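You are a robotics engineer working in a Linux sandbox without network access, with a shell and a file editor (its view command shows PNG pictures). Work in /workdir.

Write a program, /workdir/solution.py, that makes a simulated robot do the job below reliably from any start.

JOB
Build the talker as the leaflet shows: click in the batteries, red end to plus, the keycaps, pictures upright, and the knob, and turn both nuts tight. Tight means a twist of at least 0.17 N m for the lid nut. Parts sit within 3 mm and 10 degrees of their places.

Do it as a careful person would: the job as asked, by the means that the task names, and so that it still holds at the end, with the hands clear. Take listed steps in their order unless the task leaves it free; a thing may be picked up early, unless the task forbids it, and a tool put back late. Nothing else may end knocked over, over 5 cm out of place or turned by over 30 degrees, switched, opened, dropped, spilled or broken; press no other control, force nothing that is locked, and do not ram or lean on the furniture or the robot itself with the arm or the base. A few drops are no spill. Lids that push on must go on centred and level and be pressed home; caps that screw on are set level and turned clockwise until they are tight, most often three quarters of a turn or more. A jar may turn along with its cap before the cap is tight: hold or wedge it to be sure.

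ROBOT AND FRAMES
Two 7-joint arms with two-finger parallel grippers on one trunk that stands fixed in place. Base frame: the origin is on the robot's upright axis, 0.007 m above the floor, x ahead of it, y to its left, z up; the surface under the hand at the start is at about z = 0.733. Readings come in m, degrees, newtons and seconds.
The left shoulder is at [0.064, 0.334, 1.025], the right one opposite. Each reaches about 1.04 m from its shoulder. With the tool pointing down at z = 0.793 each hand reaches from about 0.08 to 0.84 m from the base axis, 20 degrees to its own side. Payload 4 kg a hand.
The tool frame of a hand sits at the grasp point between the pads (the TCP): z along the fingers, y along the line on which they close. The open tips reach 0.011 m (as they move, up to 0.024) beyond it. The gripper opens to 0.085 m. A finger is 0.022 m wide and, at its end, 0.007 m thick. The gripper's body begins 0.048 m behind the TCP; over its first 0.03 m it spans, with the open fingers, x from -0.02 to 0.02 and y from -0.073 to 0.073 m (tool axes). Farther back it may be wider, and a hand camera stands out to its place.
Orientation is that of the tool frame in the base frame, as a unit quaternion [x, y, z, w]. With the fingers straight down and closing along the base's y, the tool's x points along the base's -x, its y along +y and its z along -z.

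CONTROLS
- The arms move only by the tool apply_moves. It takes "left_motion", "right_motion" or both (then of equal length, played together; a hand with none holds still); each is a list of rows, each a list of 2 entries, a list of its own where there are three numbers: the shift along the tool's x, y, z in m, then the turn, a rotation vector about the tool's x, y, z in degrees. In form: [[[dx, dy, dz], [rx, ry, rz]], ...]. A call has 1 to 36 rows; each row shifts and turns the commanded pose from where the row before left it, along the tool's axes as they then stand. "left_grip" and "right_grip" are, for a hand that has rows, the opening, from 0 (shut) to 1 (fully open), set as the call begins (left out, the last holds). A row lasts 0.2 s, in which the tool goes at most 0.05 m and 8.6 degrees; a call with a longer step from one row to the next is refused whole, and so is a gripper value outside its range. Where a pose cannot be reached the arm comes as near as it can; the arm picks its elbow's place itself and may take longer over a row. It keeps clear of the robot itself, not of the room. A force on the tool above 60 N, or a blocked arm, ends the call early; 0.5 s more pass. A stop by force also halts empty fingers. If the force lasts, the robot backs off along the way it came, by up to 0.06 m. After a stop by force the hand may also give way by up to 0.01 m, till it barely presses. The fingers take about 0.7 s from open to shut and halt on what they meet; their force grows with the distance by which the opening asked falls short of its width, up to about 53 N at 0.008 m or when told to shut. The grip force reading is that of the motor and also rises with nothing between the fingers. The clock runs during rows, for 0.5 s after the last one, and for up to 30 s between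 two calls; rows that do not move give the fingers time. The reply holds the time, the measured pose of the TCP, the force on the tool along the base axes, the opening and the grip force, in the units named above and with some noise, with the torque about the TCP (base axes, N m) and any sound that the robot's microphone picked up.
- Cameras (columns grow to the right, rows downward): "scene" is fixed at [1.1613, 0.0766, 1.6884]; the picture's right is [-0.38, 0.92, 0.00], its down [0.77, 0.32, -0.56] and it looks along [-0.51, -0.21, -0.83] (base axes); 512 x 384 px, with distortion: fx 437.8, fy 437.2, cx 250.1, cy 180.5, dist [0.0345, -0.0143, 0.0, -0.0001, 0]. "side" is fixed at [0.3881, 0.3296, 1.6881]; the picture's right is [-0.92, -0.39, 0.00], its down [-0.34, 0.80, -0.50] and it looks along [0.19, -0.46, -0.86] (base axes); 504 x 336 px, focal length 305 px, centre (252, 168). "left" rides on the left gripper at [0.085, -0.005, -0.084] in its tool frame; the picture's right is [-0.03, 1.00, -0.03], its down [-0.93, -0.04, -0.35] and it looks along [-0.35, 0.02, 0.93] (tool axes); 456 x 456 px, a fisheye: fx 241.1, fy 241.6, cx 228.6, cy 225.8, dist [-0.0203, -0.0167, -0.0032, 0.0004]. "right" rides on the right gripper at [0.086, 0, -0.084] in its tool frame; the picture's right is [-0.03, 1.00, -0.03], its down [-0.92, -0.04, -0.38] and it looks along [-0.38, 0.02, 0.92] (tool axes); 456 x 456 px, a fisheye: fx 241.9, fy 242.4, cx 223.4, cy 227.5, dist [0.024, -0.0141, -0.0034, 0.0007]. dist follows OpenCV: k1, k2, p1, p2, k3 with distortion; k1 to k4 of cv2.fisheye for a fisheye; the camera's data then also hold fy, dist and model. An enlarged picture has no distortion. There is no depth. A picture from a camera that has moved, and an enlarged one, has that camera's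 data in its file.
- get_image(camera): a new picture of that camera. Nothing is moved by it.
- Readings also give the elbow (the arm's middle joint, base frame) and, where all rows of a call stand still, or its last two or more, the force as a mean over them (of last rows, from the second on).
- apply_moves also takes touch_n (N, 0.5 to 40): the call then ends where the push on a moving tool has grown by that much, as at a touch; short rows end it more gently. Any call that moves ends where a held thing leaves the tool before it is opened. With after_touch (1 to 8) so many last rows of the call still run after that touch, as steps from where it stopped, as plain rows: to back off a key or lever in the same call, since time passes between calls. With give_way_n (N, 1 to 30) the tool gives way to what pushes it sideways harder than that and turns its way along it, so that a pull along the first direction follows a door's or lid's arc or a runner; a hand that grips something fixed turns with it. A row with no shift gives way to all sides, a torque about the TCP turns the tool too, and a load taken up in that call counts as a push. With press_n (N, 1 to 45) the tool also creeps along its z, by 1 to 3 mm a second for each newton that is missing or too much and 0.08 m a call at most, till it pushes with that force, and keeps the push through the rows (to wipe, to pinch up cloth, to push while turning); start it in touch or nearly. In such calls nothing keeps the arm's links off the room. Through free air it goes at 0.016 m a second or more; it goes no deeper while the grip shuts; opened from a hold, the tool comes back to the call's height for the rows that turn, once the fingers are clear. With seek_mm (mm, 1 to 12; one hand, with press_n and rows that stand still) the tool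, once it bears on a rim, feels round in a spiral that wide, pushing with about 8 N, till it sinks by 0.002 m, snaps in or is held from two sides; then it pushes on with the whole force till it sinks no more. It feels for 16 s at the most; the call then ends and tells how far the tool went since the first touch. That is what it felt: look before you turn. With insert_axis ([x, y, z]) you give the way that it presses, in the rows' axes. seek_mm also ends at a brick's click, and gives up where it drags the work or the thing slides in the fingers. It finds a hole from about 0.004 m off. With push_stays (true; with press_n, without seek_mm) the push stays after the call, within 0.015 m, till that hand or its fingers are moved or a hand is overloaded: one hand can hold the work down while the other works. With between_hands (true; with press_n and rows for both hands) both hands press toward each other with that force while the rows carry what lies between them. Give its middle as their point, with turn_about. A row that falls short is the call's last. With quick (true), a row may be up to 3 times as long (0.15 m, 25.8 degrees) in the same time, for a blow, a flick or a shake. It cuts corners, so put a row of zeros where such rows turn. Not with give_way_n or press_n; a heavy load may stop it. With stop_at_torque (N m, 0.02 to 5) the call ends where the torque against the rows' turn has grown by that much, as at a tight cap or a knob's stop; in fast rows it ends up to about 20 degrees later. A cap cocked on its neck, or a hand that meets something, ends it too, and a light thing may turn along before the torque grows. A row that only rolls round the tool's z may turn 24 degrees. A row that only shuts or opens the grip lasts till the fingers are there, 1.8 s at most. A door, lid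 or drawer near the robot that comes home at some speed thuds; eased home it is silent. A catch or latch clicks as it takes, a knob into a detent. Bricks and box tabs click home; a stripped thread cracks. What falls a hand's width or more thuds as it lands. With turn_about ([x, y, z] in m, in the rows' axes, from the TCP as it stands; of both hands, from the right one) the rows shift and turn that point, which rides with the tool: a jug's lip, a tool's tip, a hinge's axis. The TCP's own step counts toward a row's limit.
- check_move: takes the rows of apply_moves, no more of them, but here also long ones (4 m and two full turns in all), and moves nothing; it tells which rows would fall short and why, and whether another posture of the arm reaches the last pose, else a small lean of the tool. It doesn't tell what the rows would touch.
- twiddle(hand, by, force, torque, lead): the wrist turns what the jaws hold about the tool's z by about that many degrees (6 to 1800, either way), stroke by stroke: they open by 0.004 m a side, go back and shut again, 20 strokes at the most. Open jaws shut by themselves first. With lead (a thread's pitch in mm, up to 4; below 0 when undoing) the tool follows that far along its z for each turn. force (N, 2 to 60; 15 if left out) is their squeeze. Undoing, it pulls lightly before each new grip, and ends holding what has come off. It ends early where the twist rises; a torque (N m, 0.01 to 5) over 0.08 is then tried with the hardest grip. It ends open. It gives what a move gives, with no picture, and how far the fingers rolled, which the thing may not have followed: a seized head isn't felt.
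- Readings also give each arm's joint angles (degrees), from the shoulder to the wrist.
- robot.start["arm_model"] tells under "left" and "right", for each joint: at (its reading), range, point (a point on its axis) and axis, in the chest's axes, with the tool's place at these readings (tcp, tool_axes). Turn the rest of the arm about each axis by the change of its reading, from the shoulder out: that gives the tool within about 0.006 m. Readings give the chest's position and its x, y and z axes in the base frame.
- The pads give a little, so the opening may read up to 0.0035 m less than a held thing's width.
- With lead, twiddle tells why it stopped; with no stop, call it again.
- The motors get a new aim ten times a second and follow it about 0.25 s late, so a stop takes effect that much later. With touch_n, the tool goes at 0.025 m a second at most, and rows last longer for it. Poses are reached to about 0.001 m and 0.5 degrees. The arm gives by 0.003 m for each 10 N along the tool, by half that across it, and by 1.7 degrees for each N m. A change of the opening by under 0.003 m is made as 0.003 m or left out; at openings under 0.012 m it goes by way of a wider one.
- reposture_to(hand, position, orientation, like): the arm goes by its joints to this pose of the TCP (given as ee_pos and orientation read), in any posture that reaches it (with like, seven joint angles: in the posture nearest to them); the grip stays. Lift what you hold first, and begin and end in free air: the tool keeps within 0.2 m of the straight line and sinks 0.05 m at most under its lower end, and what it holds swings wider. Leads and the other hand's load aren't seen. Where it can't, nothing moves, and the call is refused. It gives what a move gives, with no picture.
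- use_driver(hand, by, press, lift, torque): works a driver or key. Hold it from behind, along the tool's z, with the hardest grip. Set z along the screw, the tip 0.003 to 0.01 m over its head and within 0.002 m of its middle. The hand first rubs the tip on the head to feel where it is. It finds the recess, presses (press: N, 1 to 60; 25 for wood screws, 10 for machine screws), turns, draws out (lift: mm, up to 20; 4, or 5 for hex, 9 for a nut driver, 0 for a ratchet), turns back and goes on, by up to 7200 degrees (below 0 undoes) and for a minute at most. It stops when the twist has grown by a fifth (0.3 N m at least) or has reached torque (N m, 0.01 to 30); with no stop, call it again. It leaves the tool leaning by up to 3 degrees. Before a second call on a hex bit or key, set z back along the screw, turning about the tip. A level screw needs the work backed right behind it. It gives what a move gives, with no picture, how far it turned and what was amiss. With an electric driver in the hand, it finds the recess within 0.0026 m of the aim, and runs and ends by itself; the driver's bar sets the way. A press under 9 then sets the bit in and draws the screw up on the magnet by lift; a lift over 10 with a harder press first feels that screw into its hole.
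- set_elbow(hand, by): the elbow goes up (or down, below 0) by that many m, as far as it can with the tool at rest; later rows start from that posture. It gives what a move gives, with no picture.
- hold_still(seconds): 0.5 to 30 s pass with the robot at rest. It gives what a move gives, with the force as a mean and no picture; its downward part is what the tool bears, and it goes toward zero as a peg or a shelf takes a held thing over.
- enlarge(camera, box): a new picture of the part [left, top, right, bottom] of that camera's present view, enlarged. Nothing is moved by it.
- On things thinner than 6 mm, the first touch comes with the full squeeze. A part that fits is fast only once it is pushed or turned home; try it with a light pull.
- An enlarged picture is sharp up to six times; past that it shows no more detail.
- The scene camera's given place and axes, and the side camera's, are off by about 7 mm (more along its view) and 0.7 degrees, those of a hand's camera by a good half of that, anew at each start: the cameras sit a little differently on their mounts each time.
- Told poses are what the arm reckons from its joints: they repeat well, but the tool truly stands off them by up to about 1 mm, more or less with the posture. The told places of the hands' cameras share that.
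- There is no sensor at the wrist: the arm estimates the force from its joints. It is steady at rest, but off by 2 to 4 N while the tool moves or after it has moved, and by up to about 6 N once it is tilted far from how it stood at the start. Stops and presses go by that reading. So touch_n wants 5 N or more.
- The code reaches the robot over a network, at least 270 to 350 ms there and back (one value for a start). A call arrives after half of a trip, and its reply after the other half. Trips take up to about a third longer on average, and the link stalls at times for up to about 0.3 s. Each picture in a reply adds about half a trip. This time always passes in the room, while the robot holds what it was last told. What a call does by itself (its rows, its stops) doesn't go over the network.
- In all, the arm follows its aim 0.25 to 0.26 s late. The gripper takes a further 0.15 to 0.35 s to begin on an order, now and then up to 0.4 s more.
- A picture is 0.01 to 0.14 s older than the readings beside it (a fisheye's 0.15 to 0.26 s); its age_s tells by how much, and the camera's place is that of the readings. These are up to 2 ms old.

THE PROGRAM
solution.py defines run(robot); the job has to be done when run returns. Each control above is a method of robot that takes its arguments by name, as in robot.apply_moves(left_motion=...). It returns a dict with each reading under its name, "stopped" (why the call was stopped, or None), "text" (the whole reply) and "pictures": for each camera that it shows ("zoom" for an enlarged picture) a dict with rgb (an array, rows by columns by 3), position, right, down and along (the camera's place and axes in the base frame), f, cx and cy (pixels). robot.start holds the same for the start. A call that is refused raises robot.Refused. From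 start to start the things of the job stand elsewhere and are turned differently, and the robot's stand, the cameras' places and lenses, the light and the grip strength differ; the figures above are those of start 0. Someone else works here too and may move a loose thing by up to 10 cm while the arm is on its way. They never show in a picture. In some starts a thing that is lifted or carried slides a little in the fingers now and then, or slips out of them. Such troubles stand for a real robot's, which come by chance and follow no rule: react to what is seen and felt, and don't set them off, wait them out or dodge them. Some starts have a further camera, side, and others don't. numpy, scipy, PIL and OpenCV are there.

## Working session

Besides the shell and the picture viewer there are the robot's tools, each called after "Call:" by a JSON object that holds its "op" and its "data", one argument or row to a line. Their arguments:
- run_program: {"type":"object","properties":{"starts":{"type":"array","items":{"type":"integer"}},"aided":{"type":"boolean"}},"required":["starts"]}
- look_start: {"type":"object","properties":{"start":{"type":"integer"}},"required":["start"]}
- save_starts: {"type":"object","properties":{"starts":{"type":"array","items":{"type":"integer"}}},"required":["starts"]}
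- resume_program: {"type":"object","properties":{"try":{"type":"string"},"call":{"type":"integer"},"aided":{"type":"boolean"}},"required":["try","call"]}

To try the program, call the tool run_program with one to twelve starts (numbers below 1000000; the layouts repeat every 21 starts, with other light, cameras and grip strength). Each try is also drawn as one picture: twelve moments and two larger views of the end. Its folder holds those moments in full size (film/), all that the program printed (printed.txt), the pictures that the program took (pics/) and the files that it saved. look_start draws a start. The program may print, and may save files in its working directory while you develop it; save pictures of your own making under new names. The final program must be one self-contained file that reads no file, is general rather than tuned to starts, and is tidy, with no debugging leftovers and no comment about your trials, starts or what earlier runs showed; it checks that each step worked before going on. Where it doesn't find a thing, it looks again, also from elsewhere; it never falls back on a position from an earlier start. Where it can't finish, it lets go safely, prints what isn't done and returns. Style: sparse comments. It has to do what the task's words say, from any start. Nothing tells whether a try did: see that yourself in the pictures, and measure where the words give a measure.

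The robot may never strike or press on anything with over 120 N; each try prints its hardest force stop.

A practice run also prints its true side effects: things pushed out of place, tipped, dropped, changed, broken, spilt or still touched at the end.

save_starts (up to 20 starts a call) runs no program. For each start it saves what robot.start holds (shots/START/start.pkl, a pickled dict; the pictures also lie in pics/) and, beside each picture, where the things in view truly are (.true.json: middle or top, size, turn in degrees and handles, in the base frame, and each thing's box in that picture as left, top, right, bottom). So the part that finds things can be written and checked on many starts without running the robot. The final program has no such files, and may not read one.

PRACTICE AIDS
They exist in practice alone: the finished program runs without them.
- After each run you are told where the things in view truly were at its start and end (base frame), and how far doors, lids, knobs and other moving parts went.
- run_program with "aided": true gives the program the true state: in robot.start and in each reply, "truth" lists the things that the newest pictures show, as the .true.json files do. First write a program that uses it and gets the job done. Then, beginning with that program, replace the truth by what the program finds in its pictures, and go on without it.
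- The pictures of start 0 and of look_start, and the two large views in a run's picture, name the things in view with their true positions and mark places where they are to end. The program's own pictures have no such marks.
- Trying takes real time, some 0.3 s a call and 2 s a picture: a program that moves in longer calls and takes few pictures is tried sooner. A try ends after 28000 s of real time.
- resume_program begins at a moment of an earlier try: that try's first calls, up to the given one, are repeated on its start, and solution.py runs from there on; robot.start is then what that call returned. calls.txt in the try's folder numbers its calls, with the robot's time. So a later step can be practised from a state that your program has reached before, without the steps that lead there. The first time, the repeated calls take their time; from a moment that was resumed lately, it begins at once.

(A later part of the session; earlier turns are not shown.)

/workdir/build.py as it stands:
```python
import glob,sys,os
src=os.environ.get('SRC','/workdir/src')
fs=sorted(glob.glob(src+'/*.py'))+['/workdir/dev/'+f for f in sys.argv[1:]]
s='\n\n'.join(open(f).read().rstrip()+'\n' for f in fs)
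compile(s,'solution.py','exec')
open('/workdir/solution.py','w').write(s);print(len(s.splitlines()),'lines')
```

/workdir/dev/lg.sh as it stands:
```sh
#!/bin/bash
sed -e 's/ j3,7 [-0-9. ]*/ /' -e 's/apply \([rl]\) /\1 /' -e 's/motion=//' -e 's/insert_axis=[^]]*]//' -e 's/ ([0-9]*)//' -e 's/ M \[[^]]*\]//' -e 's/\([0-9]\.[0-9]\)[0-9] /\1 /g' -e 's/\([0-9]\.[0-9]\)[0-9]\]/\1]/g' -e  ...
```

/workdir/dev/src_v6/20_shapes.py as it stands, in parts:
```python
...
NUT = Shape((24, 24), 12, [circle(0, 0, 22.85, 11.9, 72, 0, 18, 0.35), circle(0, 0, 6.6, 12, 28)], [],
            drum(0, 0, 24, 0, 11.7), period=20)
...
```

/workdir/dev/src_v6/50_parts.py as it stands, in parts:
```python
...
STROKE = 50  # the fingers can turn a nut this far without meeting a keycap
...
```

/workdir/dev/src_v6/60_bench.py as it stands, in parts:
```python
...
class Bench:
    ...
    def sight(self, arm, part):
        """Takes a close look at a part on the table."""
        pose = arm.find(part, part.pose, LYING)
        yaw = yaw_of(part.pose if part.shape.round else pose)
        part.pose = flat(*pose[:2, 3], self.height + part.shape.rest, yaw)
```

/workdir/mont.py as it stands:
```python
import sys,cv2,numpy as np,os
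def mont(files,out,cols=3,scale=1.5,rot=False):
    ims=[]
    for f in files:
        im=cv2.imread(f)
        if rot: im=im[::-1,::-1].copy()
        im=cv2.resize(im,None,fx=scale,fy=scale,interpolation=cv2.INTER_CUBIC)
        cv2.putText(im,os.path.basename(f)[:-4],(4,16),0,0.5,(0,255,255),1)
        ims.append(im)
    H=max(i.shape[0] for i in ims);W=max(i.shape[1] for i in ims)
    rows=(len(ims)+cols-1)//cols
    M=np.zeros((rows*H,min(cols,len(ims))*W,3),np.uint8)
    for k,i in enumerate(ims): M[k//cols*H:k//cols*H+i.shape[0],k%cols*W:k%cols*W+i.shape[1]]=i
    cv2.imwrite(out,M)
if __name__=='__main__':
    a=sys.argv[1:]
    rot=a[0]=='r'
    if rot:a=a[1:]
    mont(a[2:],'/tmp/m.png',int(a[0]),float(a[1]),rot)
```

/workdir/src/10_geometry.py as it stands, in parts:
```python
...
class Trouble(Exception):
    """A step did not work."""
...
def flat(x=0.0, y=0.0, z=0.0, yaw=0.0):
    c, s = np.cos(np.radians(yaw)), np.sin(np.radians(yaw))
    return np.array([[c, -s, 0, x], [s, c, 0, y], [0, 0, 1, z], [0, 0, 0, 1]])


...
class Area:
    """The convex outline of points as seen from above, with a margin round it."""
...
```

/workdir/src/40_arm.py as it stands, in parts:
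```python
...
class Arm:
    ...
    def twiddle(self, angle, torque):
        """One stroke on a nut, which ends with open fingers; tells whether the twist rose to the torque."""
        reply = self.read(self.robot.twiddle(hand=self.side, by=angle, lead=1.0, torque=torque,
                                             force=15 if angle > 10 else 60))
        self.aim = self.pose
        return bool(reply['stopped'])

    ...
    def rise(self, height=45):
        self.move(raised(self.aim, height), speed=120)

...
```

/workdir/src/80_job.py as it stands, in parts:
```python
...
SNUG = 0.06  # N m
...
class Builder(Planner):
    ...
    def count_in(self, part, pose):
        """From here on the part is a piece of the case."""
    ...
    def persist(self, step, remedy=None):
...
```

```bash
cd /workdir; grep -n "^PRINT\|^#### \|^## examine" runs/051_start1/log.txt | sed -n 8,18p | cut -c1-100; grep -m1 " rum" runs/051_start1/log.txt; cat > dev/mkresume.py <<'E'
# usage: mkresume.py RUNDIR STATECALL [x y r g b]  -> dev/resume.py
import sys
a=[float(x) for x in sys.argv[3:]]
open('/workdir/dev/resume.py','w').write(f'''
import base64
MAXTR=9
def _cal(self):
    st=pickle.load(open('/workdir/runs/{sys.argv[1]}/state_{int(sys.argv[2]):04d}.pkl','rb'))
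    self.height,self.clutter,self.first_yaw,self.case.pose=st['height'],st['clutter'],st['first_yaw'],st['case']
    for k in('ground','airspace'):
        a=Area.__new__(Area);a.sides=st[k];setattr(self,k,a)
    for a,m in zip(self.arms,st['mounts']): a.mount_error=m
    while len(self.loose)>len(st['loose']): self.count_in(self.loose[0],self.loose[0].seat)
    for p,q in zip(self.loose,st['loose']): p.pose,p.seat=q['pose'],q['seat']
    a={a}
    if a:
        p=self.handled=self.loose[0];p.pose=flat(a[0],a[1],self.height);p.colour=np.float32(a[2:])
        f=Builder.fit_next
        def once(self):
            Builder.fit_next=f;raise Trouble('resumed after a drop')
        Builder.fit_next=once
    self.persist(self.fit_next,self.recover)
Builder.build=_cal
''')
E
cat > dev/skip.py <<'E'
# ---- dev only: no nut run-down
def _tg(self,arm,part,grasp):
    arm.load=None;arm.twiddle(STROKE,SNUG)
    with contextlib.suppress(Trouble): self.sight(arm,self.case)
    arm.rise()
Builder.tighten=_tg
_insp=Builder.inspect
Builder.inspect=lambda self,arm,part:self.count_in(part,part.seat) if part.shape is NUT else _insp(self,arm,part)
E
python3 dev/mkresume.py 089_start108 324 665 99 100 102.9 100.4; python3 build.py dbg.py wrap.py skip.py resume.py
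```

```text
181:#### advance more keycap call 136
198:#### advance drink keycap call 148
214:#### advance eat keycap call 159
231:#### advance yes keycap call 171
243:PRINT Trying again: INJECTED drop of yes keycap at 9/17
248:## examine yes keycap call 182
283:PRINT Trying again: not to be seen: yes keycap
285:## examine yes keycap call 279
299:## examine yes keycap call 315
307:PRINT Trying again: the yes keycap has toppled over
309:## examine yes keycap call 322
   rum41 yes v3 q=0.27 [571.92 69.68 745.63 yaw 145.18 tilt 1.61] guess [641.  41. 748.] truth [670. -24. 774.] 107.0 101 44s
1963 lines
```

Call:
{"op": "resume_program", "data": {
  "try": "089_start108",
  "call": 333,
  "aided": true
}}

```text
start 108: the program ran to its end; ended at 1635 s after 503 calls; force stops 0; side effects: talker nut on the floor; picture: runs/090_start108/film.png
truly, at the start (base frame, m): talker case middle [0.672, 0.002, 0.753], turned -92.0 degrees; speaker middle [0.929, -0.204, 0.742], turned -141.0 degrees; switch board middle [0.816, -0.446, 0.741], turned -136.0 degrees; talker lid middle [0.735, 0.251, 0.751], turned -98.0 degrees; battery middle [0.718, -0.23, 0.739], turned -6.0 degrees; battery middle [0.83, 0.023, 0.739], turned 70.0 degrees; more keycap middle [0.77, 0.422, 0.74], turned 68.0 degrees; drink keycap middle [0.627, -0.343, 0.74], turned 42.0 degrees; eat keycap middle [0.624, 0.458, 0.74], turned -106.0 degrees; yes keycap middle [0.658, -0.489, 0.74], turned 157.0 degrees; no keycap middle [0.605, 0.391, 0.74], turned 165.0 degrees; help keycap middle [0.55, -0.221, 0.74], turned 81.0 degrees; lid nut middle [0.577, 0.281, 0.738], turned 113.0 degrees; lid nut middle [0.623, -0.412, 0.738], turned 73.0 degrees; volume knob middle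 [0.852, -0.153, 0.74], turned 43.0 degrees; battery rest middle [0.637, -0.208, 0.735], turned 96.0 degrees
truly, at the end (base frame, m): talker case middle [0.675, 0.0, 0.753], turned -92.0 degrees; speaker middle [0.735, 0.078, 0.748], turned 174.0 degrees; switch board middle [0.645, 0.001, 0.753], turned -92.0 degrees; talker lid middle [0.674, 0.0, 0.764], turned -92.0 degrees; battery middle [0.732, -0.03, 0.749], turned -91.0 degrees; battery middle [0.733, 0.026, 0.749], turned -92.0 degrees; more keycap middle [0.671, 0.055, 0.764], turned -91.0 degrees; drink keycap middle [0.67, 0.001, 0.764], turned -92.0 degrees; eat keycap middle [0.668, -0.053, 0.764], turned -92.0 degrees; yes keycap middle [0.621, 0.056, 0.764], turned -91.0 degrees; no keycap middle [0.62, 0.002, 0.764], turned -92.0 degrees; help keycap middle [0.618, -0.052, 0.764], turned -92.0 degrees; lid nut middle [0.481, 0.655, 0.004], turned 59.0 degrees; lid nut middle [0.623, -0.412, 0.738], turned 73.0 degrees; volume knob middle [0.852, -0.153, 0.74], turned 43.0 degrees; battery rest middle [0.637, -0.208, 0.735], turned 96.0 degrees
Trying again: resumed after a drop
Trying again: the nut slipped out of the fingers
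Trying again: resumed after a drop
Trying again: not to be seen: nut
Trying again: the nut has toppled over
Trying again: not to be seen: nut
Trying again: the nut has toppled over
Trying again: not to be seen: nut
Trying again: the nut has toppled over
dev abort
```

```bash
cd /workdir; dev/lg.sh 090 108 | grep -v "^scan" | cut -c1-210 | head -60; python3 mont.py 1 0.8 $(ls runs/090_start108/rum*T90*.jpg | head -3)
```

```text
PRINT Trying again: resumed after a drop
## clear_hands call 2
## examine nut call 2
3 754.1 l 9 grip=1.0 [685.6 80.6 909.2 y-20.1 t9.8] F [1.2 0.3 -0.3] w 85.1 0.0 
5 758.5 l 15 grip=1.0 [629.6 58.9 902.1 y-120.0 t0.3] F [2.0 0.4 0.5] w 85.1 0.1 
7 765.3 l 27 grip=1.0 [684.4 147.5 902.0 y79.7 t0.2] F [1.4 1.5 -0.3] w 85.1 0.1 
 rum1 NUT v3 q=0.2 [612.3 52.2 759.2 y-2.5 t6.2] guess [665. 99. 731.] truth [660. 126. 744.] 70.0 90 5s
 rum2 T90_1 v3 q=0.4 [702.5 22.8 757.5 y-1.4 t0.5] guess [665. 99. 731.] truth [660. 126. 744.] 70.0 90 15s
 fit3 NUT q=0.2 [662.9 123.2 736.8 y1.7 t33.6] d [ 0.2 0.6 0.1 2.5 -3.4 -0.2]
 fit4 NUT q=0.3 [664.6 122.9 737.5 y-4.8 t21.7] d [-1.4 -0.1 0.2 -1.6 7.7 -5.3 ]
 fit5 NUT q=0.2 [662.9 123.1 737.1 y-7.2 t19.9] d [ 1.0 0.1 0.5 -1.2 -3.9 -8.9]
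 fit6 NUT q=0.3 [657.9 125.3 736.5 y-3.3 t23.6] d [-0.2 2.4 0.3 2.8 0.1 -0.4]
 fit7 NUT q=0.3 [664.2 126.0 734.6 y-10.3 t38.4] d [-1.3 -1.3 -0.1 -0.5 -2.4 -8.1]
 fit8 NUT q=0.3 [665.3 127.3 735.3 y-8.4 t15.3] d [-0.4 0.9 -0.7 -2.3 2.6 -8.1]
 fit9 NUT q=0.3 [662.7 124.3 734.5 y-1.8 t6.1] d [ 0.9 0.4 -0.7 1.1 -6.0 -1.8 ]
 fit10 NUT q=0.2 [656.8 126.1 730.3 y1.1 t14.8] d [ 0.4 2.2 -5.3 3.9 -3.7 1.2]
 fit11 NUT q=0.2 [654.7 124.6 737.7 y7.0 t37.3] d [0.5 0.7 0.5 3.8 0.9 5.6]
 fit12 NUT q=0.3 [664.1 126.8 733.6 y12.3 t21.1] d [-1.8 -3.8 -0.5 -6.3 1.0 14.6]
 fit13 NUT q=0.3 [661.8 128.0 733.9 y-3.7 t18.2] d [ 0.8 0.0 -0.3 -0.0 -3.9 -2.6 ]
 fit14 NUT q=0.2 [657.9 128.1 734.5 y2.7 t25.2] d [ 0.0 0.2 -0.1 0.7 -1.1 0.2]
 fit15 NUT q=0.3 [662.1 135.1 735.0 y-7.2 t38.1] d [ 1.1 -0.5 -1.5 2.1 -4.8 -5.4]
 fit16 NUT q=0.3 [657.1 113.8 743.4 y5.1 t34.9] d [ 1.2 -0.6 -0.0 1.3 2.2 7.8]
 fit17 NUT q=0.2 [663.5 126.5 735.4 y0.2 t29.4] d [ 0.4 -0.2 -0.1 -3.1 -2.5 -3.6 ]
 fit18 NUT q=0.2 [660.1 127.7 734.8 y2.4 t20.8] d [-0.0 -1.6 -0.1 -2.5 2.7 3.5]
 fit19 NUT q=0.2 [663.8 127.7 733.0 y-4.1 t24.9] d [ 0.2 0.4 -0.3 -0.7 -1.5 -1.8]
 fit20 NUT q=0.0 [665.2 128.1 735.5 y14.7 t36.0] d [-0.0 -0.0 -0. -0. -0. 12. ]
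 fit21 NUT q=0.2 [661.9 127.9 734.5 y1.0 t14.3] d [-0.5 -1.0 -0.4 -5.2 4.6 1.2]
 fit22 NUT q=0.0 [665.6 128.1 735.2 y-0.0 t0.0] d [-0.5 -0.0 0. 0. 0. 0. ]
 fit23 NUT q=0.2 [662.4 129.8 734.4 y-7.7 t20.2] d [-0.5 0.8 0.2 3.1 2.1 -7.3]
 fit24 NUT q=0.0 [658.1 130.1 734.5 y-4.9 t36.0] d [-1.5 -0.5 0. -0. 0. -4. ]
 fit25 NUT q=0.0 [662.0 131.1 735.0 y-6.8 t25.4] d [ 0.5 0. 0. 0. -0. -4. ]
 fit26 NUT q=0.2 [658.8 133.4 735.2 y2.4 t15.0] d [-0.4 -0.3 -0.7 -3.6 4.9 1.0]
 fit27 NUT q=0.2 [655.3 131.9 738.6 y-4.9 t23.0] d [-0.8 -0.9 1.5 -2.5 -0.9 -7.5]
 fit28 NUT q=0.2 [659.7 140.4 732.5 y2.6 t37.9] d [ 0.4 -0.2 -6.6 1.4 5.9 -1.1]
 fit29 NUT q=0.2 [657.5 121.4 736.8 y1.7 t32.5] d [-0.0 0.8 -0.8 3.5 -0.5 1.7]
 fit30 NUT q=0.2 [660.9 121.4 733.0 y11.6 t33.2] d [-0.4 -1.1 -3.1 -7.1 -3.4 7.5 ]
 fit31 NUT q=0.3 [657.4 124.7 735.1 y0.2 t14.0] d [-0.1 0.5 -0.8 3.9 -0.0 0.2]
 fit32 NUT q=0.3 [653.7 124.5 736.2 y-7.3 t24.7] d [ 0.9 0.3 -1.5 0.9 0.0 -4.4]
 fit33 NUT q=0.3 [663.5 126.9 734.4 y-7.4 t33.2] d [-1.1 0.5 0.1 1.6 2.8 -6.2]
 fit34 NUT q=0.2 [659.7 126.8 733.8 y-0.5 t17.3] d [-1.0 -0.4 -0.3 -1.5 0.7 -0.5]
 fit35 NUT q=0.3 [658.5 127.4 736.3 y0.4 t4.8] d [ 1.8 0.1 1.0 -1.5 -4.6 0.3]
 fit36 NUT q=0.2 [660.2 124.4 732.3 y2.2 t12.8] d [ 1.3 -1.1 -2.4 0.7 -5.2 2.2]
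 fit37 NUT q=0.2 [651.7 129.8 740.7 y3.3 t32.1] d [ 0.5 0.8 1.2 1.5 -3.9 2.8]
 fit38 NUT q=0.3 [662.1 132.3 735.8 y-3.2 t30.7] d [ 0.8 0.5 0.3 3.0 -4.3 1.3]
 fit39 NUT q=0.3 [661.8 126.8 733.8 y3.0 t18.7] d [-0.8 -0.2 -0.1 0.5 3.5 2.0]
 fit40 NUT q=0.2 [649.4 121.9 733.8 y6.0 t28.5] d [-0.4 -1.1 -1.5 -0.9 4.9 1.4]
 fit41 NUT q=0.3 [661.7 128.0 732.6 y3.0 t35.4] d [-0.0 0.8 0.7 -0.6 -0.1 3.8]
 fit42 T90_1 q=0.6 [661.5 118.3 741.7 y161.6 t29.6] d [ 2.3 -0.7 0.8 -5.7 -11.8 -5.5]
 fit43 T90_1 q=0.6 [660.8 117.4 741.1 y-18.0 t37.0] d [-2.9 0.1 -0.1 -1.7 11.8 -4.6]
 fit44 T90_1 q=0.3 [668.3 120.9 737.8 y162.3 t25.1] d [ 0.2 -1.0 -1.6 -0.0 -0.2 -1.9]
 fit45 T90_1 q=0.3 [668.3 121.0 737.4 y-17.6 t25.2] d [-0.4 1.1 -1.9 0.0 0.1 -1.9 ]
 fit46 T90_1 q=0.7 [661.6 121.8 738.4 y161.0 t17.4] d [ 1.3 -0.0 0.9 0.1 -7.7 0.5]
 fit47 T90_1 q=0.6 [661.8 121.7 739.2 y-19.4 t16.6] d [-1.0 -0.1 1.6 0.6 7.9 0.0]
 fit48 T90_1 q=0.5 [654.9 126.8 735.5 y165.7 t28.1] d [ 1.2 -0.6 -1.5 0.0 -4.2 -0.9]
 fit49 T90_1 q=0.5 [653.0 123.6 734.5 y-13.9 t30.1] d [-2.0 2.5 -3.9 -1.1 5.9 0.0]
 fit50 T90_1 q=0.3 [671.0 124.3 739.4 y160.8 t29.6] d [ 2.0 -0.1 -0.6 0.1 -6.6 0.9]
 fit51 T90_1 q=0.3 [670.8 124.5 739.9 y-22.2 t36.1] d [-0.0 0.0 -0.1 0.0 -0.1 -0.2]
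 fit52 T90_1 q=0.4 [664.4 126.7 733.7 y159.7 t11.8] d [ 4.2 -1.0 -2.3 -3.3 -9.5 -2.6]
 fit53 T90_1 q=0.5 [662.6 126.7 732.2 y-16.5 t6.5] d [-6.2 0.4 -3.2 -0.2 13.0 1.0]
 fit54 T90_1 q=0.7 [662.6 125.1 737.6 y160.8 t2.0] d [ 0.1 0.2 1.9 -0.0 -2.0 -1.1]
```

View /tmp/m.png

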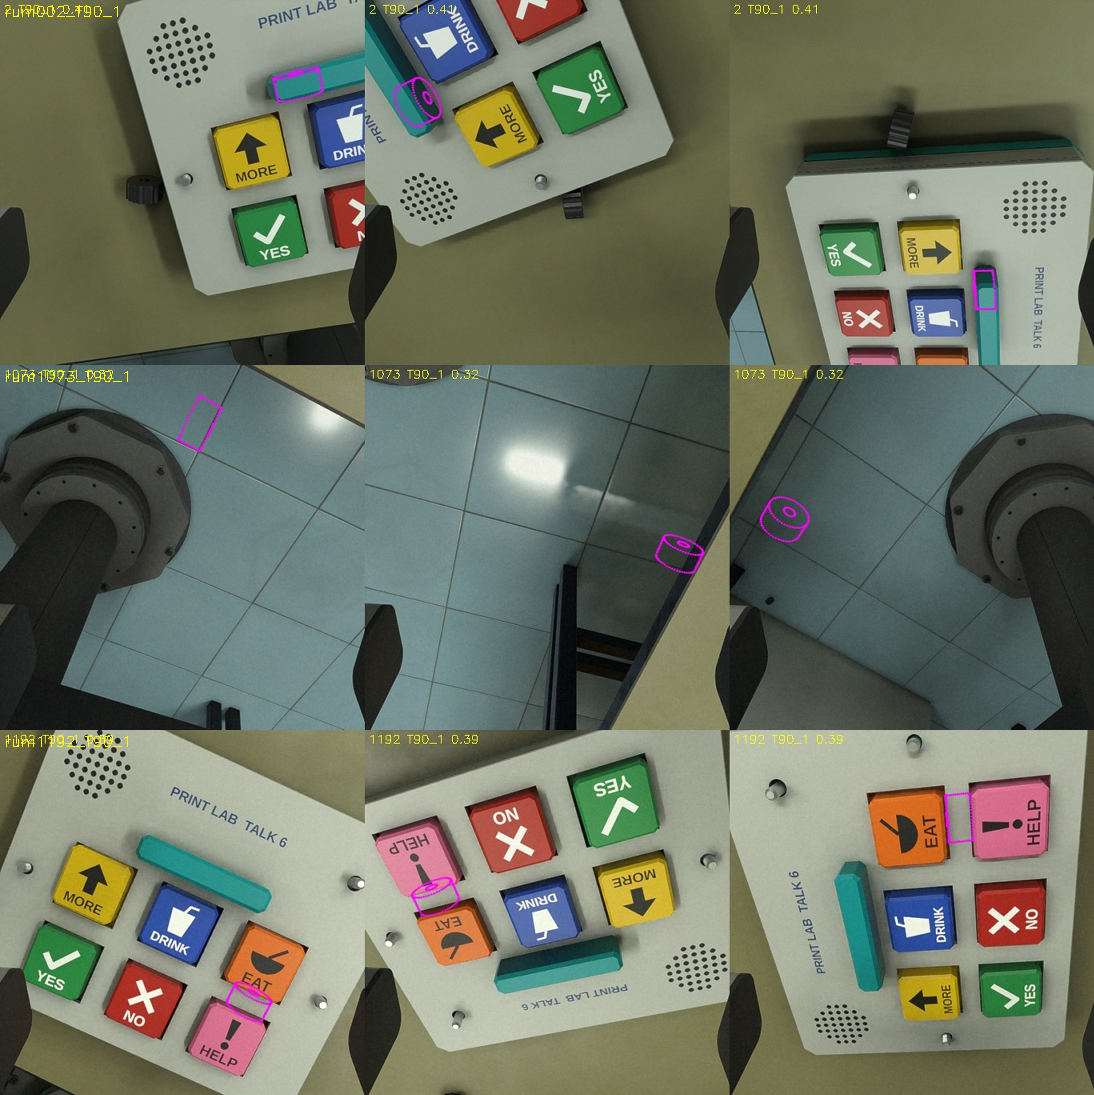

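```bash
cd /workdir; ls; ls src dev; cat dev/lg.sh; dev/lg.sh 090 108 | grep -v "^scan\| fit\|hunt" | cut -c1-210 | head -70
```

```text
build.py
dev
kin.py
lib0.py
mont.py
pics
runs
shots
solution.py
src
start0
tab.py
dev:
adv.py
cal.py
cal2.py
case0.pkl
case1.pkl
case2.pkl
dbg.py
drop.py
ed.py
evset.py
ex.py
fix.pkl
fix0.py
gs.py
hs.py
icons.pkl
lg.sh
load.py
m1.py
m2.py
m3.py
m4.py
m5.py
m6.py
m7.py
maps.py
maps2.py
meas.py
mkresume.py
mkset.py
nuts.py
p1.py
pr.py
resume.py
rp.py
rs.py
set.pkl
skip.py
sm.sh
src_v0
src_v1
src_v2
src_v3
src_v4
src_v5
src_v6
t1.py
t10.py
t11.py
t12.py
t13.py
t14.py
t15.py
t16.py
t17.py
t18.py
t19.py
t2.py
t20.py
t3.py
t3b.py
t4.py
t5.py
t6.py
t7.py
t8.py
t9.py
tips.py
topple.py
tot.py
wrap.py
x1.py
x10.py
x11.py
x12.py
x13.py
x14.py
x15.py
x16.py
x17.py
x18.py
x19.py
x2.py
x20.py
x21.py
x22.py
x23.py
x24.py
x25.py
x26.py
x27.py
x28.py
x29.py
x3.py
x30.py
x4.py
x5.py
x6.py
x7.py
x8.py
x9.py

src:
10_geometry.py
20_shapes.py
30_vision.py
40_arm.py
50_parts.py
60_bench.py
70_plan.py
80_job.py
#!/bin/bash
sed -e 's/ j3,7 [-0-9. ]*/ /' -e 's/apply \([rl]\) /\1 /' -e 's/motion=//' -e 's/insert_axis=[^]]*]//' -e 's/ ([0-9]*)//' -e 's/ M \[[^]]*\]//' -e 's/\([0-9]\.[0-9]\)[0-9] /\1 /g' -e 's/\([0-9]\.[0-9]\)[0-9]\]/\1]/g' -e 's/ yaw / y/' -e 's/ tilt / t/' -e 's/,//g' -e 's/  */ /g' /workdir/runs/$1_start$2/log.txt | sed -e "s/{'stopped': \"stopped in row \([0-9]*\)[^\"]*as was asked[^\"]*\" 'stopped[^\"]*\"[^\"]*\"/{STOP\1/" -e "s/'stopped': \"stopped in row \([0-9]*\)[^\"]*as was asked[^\"]*\"/STOP\1/" | cut -c1-220
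PRINT Trying again: resumed after a drop
## clear_hands call 2
## examine nut call 2
3 754.1 l 9 grip=1.0 [685.6 80.6 909.2 y-20.1 t9.8] F [1.2 0.3 -0.3] w 85.1 0.0 
5 758.5 l 15 grip=1.0 [629.6 58.9 902.1 y-120.0 t0.3] F [2.0 0.4 0.5] w 85.1 0.1 
7 765.3 l 27 grip=1.0 [684.4 147.5 902.0 y79.7 t0.2] F [1.4 1.5 -0.3] w 85.1 0.1 
 rum1 NUT v3 q=0.2 [612.3 52.2 759.2 y-2.5 t6.2] guess [665. 99. 731.] truth [660. 126. 744.] 70.0 90 5s
 rum2 T90_1 v3 q=0.4 [702.5 22.8 757.5 y-1.4 t0.5] guess [665. 99. 731.] truth [660. 126. 744.] 70.0 90 15s
## survey call 8
9 799.1 l 13 [340.1 271.0 960.3 y-0.2 t0.2] F [1.3 1.1 1.1] w 85.1 0.2 
10 802.8 r 11 grip=0.0 [510.0 -301.0 1170.2 y0.1 t22.0] F [-1.9 -1.4 -2.2] w 0.0 27.7 
24 811.9 r 11 [339.3 -270.3 960.2 y-0.1 t0.2] F [0.7 1.0 1.2] w 0.0 27.5 
25 815.1 l 12 grip=0.0 [510.1 210.0 1169.9 y0.0 t22.0] F [0.5 0.8 0.1] w 0.0 32.3 
## examine nut call 38
39 826.5 l 13 grip=1.0 [681.6 108.1 908.4 y-20.1 t9.8] F [0.8 -1.7 -0.3] w 85.1 0.1 
41 830.8 l 15 grip=1.0 [680.2 176.2 902.1 y80.0 t0.2] F [1.8 0.1 -0.8] w 85.1 0.1 
43 837.6 l 27 grip=1.0 [625.7 87.8 901.7 y-119.9 t0.1] F [1.2 0.5 -0.7] w 85.1 0.1 
 rum120 NUT v3 q=0.2 [612.7 52.2 759.4 y158.5 t7.2] guess [661. 127. 731.] truth [660. 126. 744.] 70.0 90 4s
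 rum121 T90_1 v3 q=0.5 [661.2 127.3 730.8 y161.0 t1.1] guess [661. 127. 731.] truth [660. 126. 744.] 70.0 90 14s
## tip nut call 44
## take left nut spin270 tilt50 w12 call 44
45 870.5 l 10 grip=0.282 [664.1 137.1 805.7 y-108.8 t50.0] F [-0.9 -0.1 0.4] w 24.7 0.0 
46 873.2 l touch_n=8 2 [664.5 137.2 760.6 y-108.8 t49.9] F [-0.9 0.4 -0.6] w 24.3 0.0 
47 874.8 l 1 grip=0.0 [664.8 136.6 762.6 y-108.8 t50.0] F [-1.6 -1.2 2.5] w 12.2 44.7 
48 876.6 l 1 [664.6 136.6 782.8 y-108.8 t49.9] F [0.4 -0.9 0.8] w 12.2 45.3 
49 880.5 l 26 [729.1 375.4 794.6 y-9.6 t2.7] F [1.1 -0.1 -0.8] w 0.0 36.3 {'stopped': 'stopped in row 15 (left hand): the held thing left the tool; the commanded pose is now the measured one' 'stopped in row 15
PRINT Trying again: the nut slipped out of the fingers
## clear_hands call 49
50 882.2 l 1 grip=0.0 [728.4 374.7 793.6 y-9.7 t2.7] F [0.4 0.9 0.2] w 0.0 35.9 {'heard': 'thud'} 
51 883.6 l 1 grip=0.059 [728.5 374.8 793.9 y-9.7 t2.7] F [0.4 1.0 0.1] w 6.1 0.0 
52 885.0 l 3 [728.4 374.7 839.4 y-9.7 t2.7] F [0.2 1.0 -0.2] w 6.1 0.0 
## examine nut call 52
53 887.2 l 6 grip=1.0 [735.4 367.5 909.0 y0.1 t9.7] F [1.2 0.7 0.4] w 85.1 0.1 
55 891.5 l 15 grip=1.0 [711.2 431.6 901.9 y100.2 t0.1] F [0.9 -0.6 -0.5] w 85.1 0.0 
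57 898.2 l 27 grip=1.0 [690.9 328.8 901.8 y-99.9 t0.1] F [0.1 0.6 1.6] w 85.1 0.0 
 rum239 NUT v3 q=0.0 [678.4 290.9 773.2 y80.2 t0.0] guess [710. 378. 731.] truth [481. 655. 4.] 59.0 90 3s
 rum240 T90_1 v3 q=0.0 [613.4 264.5 740.2 y-64.8 t0.0] guess [710. 378. 731.] truth [481. 655. 4.] 59.0 90 13s
## survey call 58
59 925.9 l 14 [339.9 269.2 959.6 y0.2 t0.3] F [2.0 1.0 0.3] w 85.1 0.1 
60 929.1 r 12 grip=0.0 [510.1 -300.6 1170.2 y-0.1 t21.9] F [-1.9 0.3 -2.7] w 0.0 27.0 
74 938.3 r 11 [340.0 -269.4 960.5 y-0.3 t0.1] F [-0.8 -0.1 -0.9] w 0.0 26.9 
75 941.5 l 12 grip=0.0 [510.4 209.5 1169.3 y-0.1 t21.9] F [0.4 0.8 0.3] w 0.0 36.1 
PRINT Trying again: resumed after a drop
## clear_hands call 88
## examine nut call 88
89 952.6 l 15 grip=1.0 [610.1 485.5 901.4 y20.0 t0.2] F [1.1 1.9 0.2] w 85.1 0.1 
91 956.9 l 15 grip=1.0 [553.7 505.3 908.5 y119.9 t9.7] F [1.4 -0.2 -0.2] w 85.1 0.1 
93 963.2 l 25 grip=1.0 [574.7 427.2 902.1 y-60.0 t0.2] F [1.3 0.8 1.0] w 85.1 0.1 
 rum358 NUT v3 q=0.0 [523.0 401.7 767.2 y-7.2 t0.0] guess [558. 478. 731.] truth [481. 655. 4.] 59.0 90 4s
 rum359 T90_1 v3 q=0.2 [554.4 512.9 736.3 y-3.7 t0.9] guess [558. 478. 731.] truth [481. 655. 4.] 59.0 90 15s
## survey call 94
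95 995.8 l 11 [339.4 269.3 959.6 y0.2 t0.2] F [1.2 0.3 0.4] w 85.1 0.1 
96 998.8 r 11 grip=0.0 [510.5 -299.1 1169.8 y-0.1 t21.7] F [-2.6 -1.1 -0.7] w 0.0 26.8 
110 1007.7 r 10 [340.2 -269.9 959.9 y0.2 t0.1] F [0.2 -0.6 0.0] w 0.0 27.1 
111 1010.9 l 12 grip=0.0 [509.8 210.3 1170.3 y0.1 t22.0] F [-0.9 -0.4 -0.8] w 0.0 35.9 
125 1022.2 l 11 [339.5 270.1 960.2 y0.0 t0.2] F [0.3 0.9 -0.1] w 0.0 36.3 
126 1025.4 r 12 grip=0.0 [460.5 -470.5 1119.0 y0.1 t22.0] F [-0.3 1.2 -1.3] w 0.0 26.7 
140 1034.5 r 11 [340.3 -270.2 959.0 y-0.3 t0.1] F [-0.9 -1.0 0.9] w 0.0 27.0 
141 1037.8 l 12 grip=0.0 [440.7 59.8 1119.6 y0.0 t21.9] F [-0.1 0.0 0.0] w 0.0 36.0 
155 1048.1 l 11 [339.8 270.6 960.0 y-0.2 t0.1] F [-0.4 1.0 0.6] w 0.0 36.2 
156 1051.5 r 13 grip=0.0 [620.4 -170.8 1089.7 y0.1 t21.9] F [-0.3 -1.4 -0.7] w 0.0 27.2 
170 1060.9 r 12 [340.0 -269.4 959.6 y-0.1 t0.1] F [-1.8 -1.0 -0.9] w 0.0 27.6 
171 1064.3 l 13 grip=0.0 [619.4 259.9 1090.2 y0.2 t22.0] F [0.4 0.3 -0.7] w 0.0 36.0 
PRINT Trying again: not to be seen: nut
## clear_hands call 184
## examine nut call 184
185 1075.5 l 12 [339.9 270.8 960.7 y0.3 t0.2] F [1.6 -0.3 -0.2] w 0.0 35.9 
186 1079.6 r 16 grip=1.0 [673.0 -10.4 910.1 y20.0 t22.0] F [0.5 -2.9 -1.7] w 85.1 0.0 
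188 1085.0 r 20 grip=1.0 [630.9 27.9 902.3 y159.9 t0.2] F [-1.0 -0.3 -0.7] w 85.1 0.1 
190 1093.3 r 34 grip=1.0 [655.7 -49.0 902.6 y-100.2 t0.2] F [-0.9 1.0 -2.4] w 85.1 0.1 
```

```bash
cd /workdir; diff -ru dev/src_v6 src; wc -l src/*
```

```text
diff -ru dev/src_v6/10_geometry.py src/10_geometry.py
--- dev/src_v6/10_geometry.py	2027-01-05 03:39:18.455569292 +0000
+++ src/10_geometry.py	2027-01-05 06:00:15.803724645 +0000
@@ -1,5 +1,6 @@
 """Builds the talker. Lengths are in mm, angles in degrees, poses are 4x4 matrices."""
 import contextlib
+import copy
 import functools
 import itertools
 from collections import namedtuple
diff -ru dev/src_v6/30_vision.py src/30_vision.py
--- dev/src_v6/30_vision.py	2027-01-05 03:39:18.456253353 +0000
+++ src/30_vision.py	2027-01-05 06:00:15.806554747 +0000
@@ -19,7 +19,7 @@
         self.size = np.array(self.rgb.shape[1::-1])
         self.screens = list(screens)
         self.image = cv2.GaussianBlur(16 * np.sqrt(self.rgb + np.float32(10)), (0, 0), 0.9)
-        self.blurred = functools.cache(lambda ratio: cv2.GaussianBlur(self.image, (0, 0), ratio / 2))
+        self.blurred = blurrer(self.image)
         self.grain = np.median(norm(np.diff(self.image[::4], axis=1), axis=2))
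 
     @property
@@ -40,6 +40,16 @@
             clear &= ~hidden(moved(inv(pose), points), moved(inv(pose), self.eye), boxes)
         return clear
 
+    def colour_of(self, shape, pose):
+        return np.median(sampled(self.image, self.project(moved(pose, [shape.tops]))), (0, 1))
+
+    def tinted(self, colour):
+        """This view with a fourth channel: how like that colour each pixel is, from 0 to 100."""
+        view, ratio = copy.copy(self), np.log(self.image / colour)
+        view.image = np.dstack([self.image, 100 * np.exp(-(ratio.std(2) / 0.06) ** 2 - (2 * ratio.mean(2)) ** 2)])
+        view.blurred = blurrer(view.image)
+        return view
+
     def flatten(self, points, image):
         """Samples the image at a grid of points; also tells which of them are in clear view."""
         clear = np.zeros(self.rgb.shape[:2], np.uint8)
@@ -172,8 +182,7 @@
     def rummage(self, shape, guess, taken):
         """Likely poses of a shape that may have fallen onto other things, but not at the points taken."""
         slope, turns = (6, np.arange(-28, 29, 4)) if shape.big else (18, shape.turns)
-        tilts = [turned(a * slope, b * slope) for a in range(-2, 3) for b in range(-2, 3) if abs(a) + abs(b) < 3]
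-        leads = [lead for spot in itertools.product((-70, 0, 70), (-70, 0, 70), (2, 26)) for tilt in tilts
+        leads = [lead for spot in itertools.product((-70, 0, 70), (-70, 0, 70), (2, 26)) for tilt in tilts_of(slope)
                  for lead in self.search(shape, guess @ frame(spot) @ tilt, 36, turns, shape.stride)]
 
         def best_free(fits, count, alike):
@@ -189,9 +198,9 @@
         return best_free([self.locate(shape, pose, 2 * shape.stride, 8, ASKEW)
                           for pose in best_free(leads, 40, 8)], 6, 2)
 
-    def cross_check(self, others, shape, lead, heights):
+    def cross_check(self, views, shape, lead, heights):
         """Moves a lead along the line of sight to where the other views see it too, and fits it to all."""
-        middle = shape.middle(lead)
+        middle, others = shape.middle(lead), [view for view in views if view is not self]
         ray = self.eye - middle
 
         def support(pose):
@@ -236,15 +245,48 @@
     for view in views[:2]:
         for lead in view.rummage(shape, guess, taken):
             starts = [lead, shape.laid_flat(lead), shape.laid_flat(lead) @ flat(yaw=180)]
-            fits += [view.cross_check([other for other in views if other is not view], shape, start, heights)
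+            fits += [view.cross_check(views, shape, start, heights)
                      for start in starts[:2 if shape.round or shape.big else 3]]
-    return [fit for fit in fits if (norm((taken - shape.middle(fit[1])) * (1, 1, 0.6), axis=1) > 9).all()]
+    return fits
+
+
+def fits_by_colour(views, shape, guess, taken, colour):
+    """Fits to the spot near the guess where all views show that colour, with a bonus for covering it."""
+    scouts = [view.tinted(colour) for view in views]
+
+    def likeness(points):
+        patches = [scout.flatten(points, scout.image[..., 3] / 100) for scout in scouts]
+        return np.array([np.where(clear, patch, 0.3) for patch, clear in patches])
+
+    space = guess[:3, 3] + np.mgrid[-140:141:2, -140:141:2, -4:80:2].T
+    votes = np.array([likeness(layer).prod(0) * (gap_to(taken, layer) > 15) for layer in space])
+    blobs = ndimage.gaussian_filter(votes, 2.5) - ndimage.gaussian_filter(votes, (2.5, 12, 12))
+    spot = space.reshape(-1, 3)[blobs.argmax()]
+    halves = np.array_split(shape.turns, 1 if shape.round else 2)
+    for (view, scout), tilt, turns in itertools.product(zip(views, scouts), tilts_of(18), halves):
+        lead = scout.search(shape, frame(spot) @ tilt @ flat(z=-shape.face), 10, turns, shape.stride)[0][1]
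+        lead = scout.locate(shape, lead, 2 * shape.stride, 8, ASKEW)[1]
+        share, pose = view.cross_check(views, shape, lead, spot[2] + np.arange(-21, 16, 3))
+        body = 0.8 * shape.edges[:, :3] + 0.2 * shape.bounds.mean(0)
+        yield share + 0.25 * (likeness(moved(pose, [body])).mean() - 0.4), pose
+
+
+def gap_to(taken, points):
+    return norm((points[..., None, :] - taken) * (1, 1, 0.6), axis=-1).min(-1, initial=np.inf)
+
+
+def tilts_of(slope):
+    return [turned(a * slope, b * slope) for a in range(-2, 3) for b in range(-2, 3) if abs(a) + abs(b) < 3]
 
 
 def best_of(fits):
     return max(fits, key=lambda fit: fit[0])
 
 
+def blurrer(image):
+    return functools.cache(lambda ratio: cv2.GaussianBlur(image, (0, 0), ratio / 2))
+
+
 def sampled(image, spots):
     return cv2.remap(np.asarray(image, np.float32), spots.astype(np.float32), None, cv2.INTER_CUBIC,
                      borderMode=cv2.BORDER_REPLICATE).clip(0)
diff -ru dev/src_v6/40_arm.py src/40_arm.py
--- dev/src_v6/40_arm.py	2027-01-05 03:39:18.458305894 +0000
+++ src/40_arm.py	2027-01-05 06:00:15.807362787 +0000
@@ -253,6 +253,7 @@
                               key=lambda fit: fit[0] - norm((fit[1] - guess)[:3, 3] * (0.04, 0.04, 0.02)))
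         if share < CONFIRMED:
             raise Trouble(f'the {part.name} is not where it was expected')
+        part.colour = view.colour_of(part.shape, pose)
         return pose
 
     def find_load(self):
diff -ru dev/src_v6/50_parts.py src/50_parts.py
--- dev/src_v6/50_parts.py	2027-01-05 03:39:18.456268733 +0000
+++ src/50_parts.py	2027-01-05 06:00:15.809099919 +0000
@@ -1,7 +1,7 @@
 # ---------------------------------------------------------------- the parts and how to hold them
 
 TILTS = (0, 8, -8, 15, -15, 22, -22, 29, -29, 36, 43, 50)
-ENDS, SIDES, AROUND = range(0, 360, 180), range(0, 360, 90), range(0, 360, 30)
+ENDS, FACES, SIDES, AROUND = (0, 180), (90, 270), range(0, 360, 90), range(0, 360, 30)
 SEAT_GAP, PICK_GAP = 2.5, 6.0
 STROKE = 50  # the fingers can turn a nut this far without meeting a keycap
 BOARD_SEAT, LID_SEAT = flat(0, BOARD_Y, 11.7), flat(z=12.4)
@@ -23,12 +23,12 @@
     """The other ways in which a part can come to lie after a fall, each with its grasps."""
     if shape is NUT:
         holes = [circle(0, 0, 6.6, z, 20) for z in (0, 12)]
-        return {Toppled(90, 6, holes, barrels=[(23.2, 0.2, 11.8)]): grasps(3, 24, ENDS)}
+        return {Toppled(90, 6, holes, barrels=[(23.2, 0.2, 11.8)]): grasps(3, 24, ENDS) + grasps(6, 12, FACES)}
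     if shape is KNOB:
         body = dict(pivot=8, barrels=[(25.1, 0.2, 16.5)])
         upturned = Toppled(180, edges=[circle(0, 0, 7, 0, 24, 1)], **body, goal=95, doubt=-0.14)
         return {upturned: grasps(3, 25.5, AROUND),
-                Toppled(90, edges=[circle(0, 0, 7, 0, 36)], **body): grasps(3, 25.5, ENDS)}
+                Toppled(90, edges=[circle(0, 0, 7, 0, 36)], **body): grasps(3, 25.5, ENDS) + grasps(6, 17, FACES)}
     if shape is SPEAKER:
         body = dict(pivot=16, edges=[circle(0, 0, 33.85, 21, 48)], barrels=[(21.8, 0.5, 9), (37.6, 12, 20.5)])
         return {Toppled(180, **body, goal=90): grasps(12.5, 22, AROUND),
@@ -47,7 +47,7 @@
         self.name, self.shape = name, shape
         self.forms = {shape: grasps, **toppled_forms(shape)}
         self.seat, self.entry, self.steepest, self.clicks = seat, entry, steepest, clicks
-        self.pose = self.seatable = None
+        self.pose = self.colour = self.seatable = None
         self.wound = self.searches = 0
 
     @property
diff -ru dev/src_v6/70_plan.py src/70_plan.py
--- dev/src_v6/70_plan.py	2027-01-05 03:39:18.458291714 +0000
+++ src/70_plan.py	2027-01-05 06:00:15.811116910 +0000
@@ -107,7 +107,8 @@
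         return best
 
     def righting(self, part, goal):
-        """The arm, the grasp and the tool pose over a bare spot that tip a toppled part back to that angle."""
+        """The arm, the grasp and the tool pose over a bare spot that tip a toppled part back to that angle.
+        Where no grasp for that is free, the part is only brought there."""
         spots = np.unique([place[:3, 3] + 55 * UP for place in self.free_places(part, None)], axis=0).reshape(-1, 3)
         tops = self.obstacles(part)
         room = np.minimum(KDTree(tops[:, :2]).query(spots[:, :2])[0], self.ground.depth(spots) + 20)
@@ -117,7 +118,8 @@
         hands = np.array([frame(spot) @ leans @ flat(z=-20) for spot in spots]).reshape(-1, 4, 4)
         axes = np.array([(inv(grasp.pose) @ part.shape.turn)[:3, 2] for grasp in part.grasps])
         tilts = np.degrees(np.arccos((axes @ hands[:, 2, :3].T).clip(-1, 1)))
-        costs = self.holds(part, part.pose)[..., None] + 8 * abs(tilts - goal)
+        holds = self.holds(part, part.pose)[..., None]
+        costs = np.where(holds > AWKWARD, 4 * holds, holds) + 8 * abs(tilts - goal)
         totals = costs.min(1) + self.strains(hands) + crowding.repeat(len(leans))
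         for choice in np.argsort(totals, axis=None)[:np.count_nonzero(totals < np.inf)]:
             side, index = np.unravel_index(choice, totals.shape)
diff -ru dev/src_v6/80_job.py src/80_job.py
--- dev/src_v6/80_job.py	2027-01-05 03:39:18.456978103 +0000
+++ src/80_job.py	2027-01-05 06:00:15.811805951 +0000
@@ -275,12 +275,19 @@
         views = [arm.look(point, part.shape.radius + 90) for arm in self.tour(point, 340 if big else 260, 3)]
         taken = [other.shape.middle(other.pose if other in self.loose else self.seat_of(other))
                  for other in self.loose + self.fitted if other is not part and not (big or other.shape.big)]
-        fits = [(CONFIRMED + 0.05, None, None)]
-        for shape in part.forms if len(views) > 1 else ():
-            for share, pose in fits_of_fallen(views, shape, guess, np.reshape(taken, (-1, 3))):
-                below = tops[norm(tops[:, :2] - pose[:2, 3], axis=1) < shape.radius + 3, 2]
-                hovers = pose[2, 3] - shape.rest > below.max(initial=self.height) + 5
-                fits.append((share - shape.doubt - 0.15 * hovers - tilt_of(pose) / 400, shape, pose))
+        fits, taken = [(CONFIRMED + 0.05, None, None)], np.reshape(taken, (-1, 3))
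+
+        def weigh(finder, *clues):
+            for shape in part.forms if len(views) > 1 else ():
+                for share, pose in finder(views, shape, guess, taken, *clues):
+                    below = tops[norm(tops[:, :2] - pose[:2, 3], axis=1) < shape.radius + 3, 2]
+                    hovers = pose[2, 3] - shape.rest > below.max(initial=self.height) + 5
+                    if gap_to(taken, shape.middle(pose)) > 9:
+                        fits.append((share - shape.doubt - 0.15 * hovers - tilt_of(pose) / 400, shape, pose))
+
+        weigh(fits_of_fallen)
+        if best_of(fits)[0] < FOUND and len(part.forms) > 1 and part.colour is not None:
+            weigh(fits_by_colour, part.colour)
         _, shape, pose = best_of(fits)
         if shape:
             part.shape, part.pose, part.searches = shape, pose, 0
  142 src/10_geometry.py
  234 src/20_shapes.py
  331 src/30_vision.py
  285 src/40_arm.py
   95 src/50_parts.py
  178 src/60_bench.py
  157 src/70_plan.py
  366 src/80_job.py
 1788 total
```

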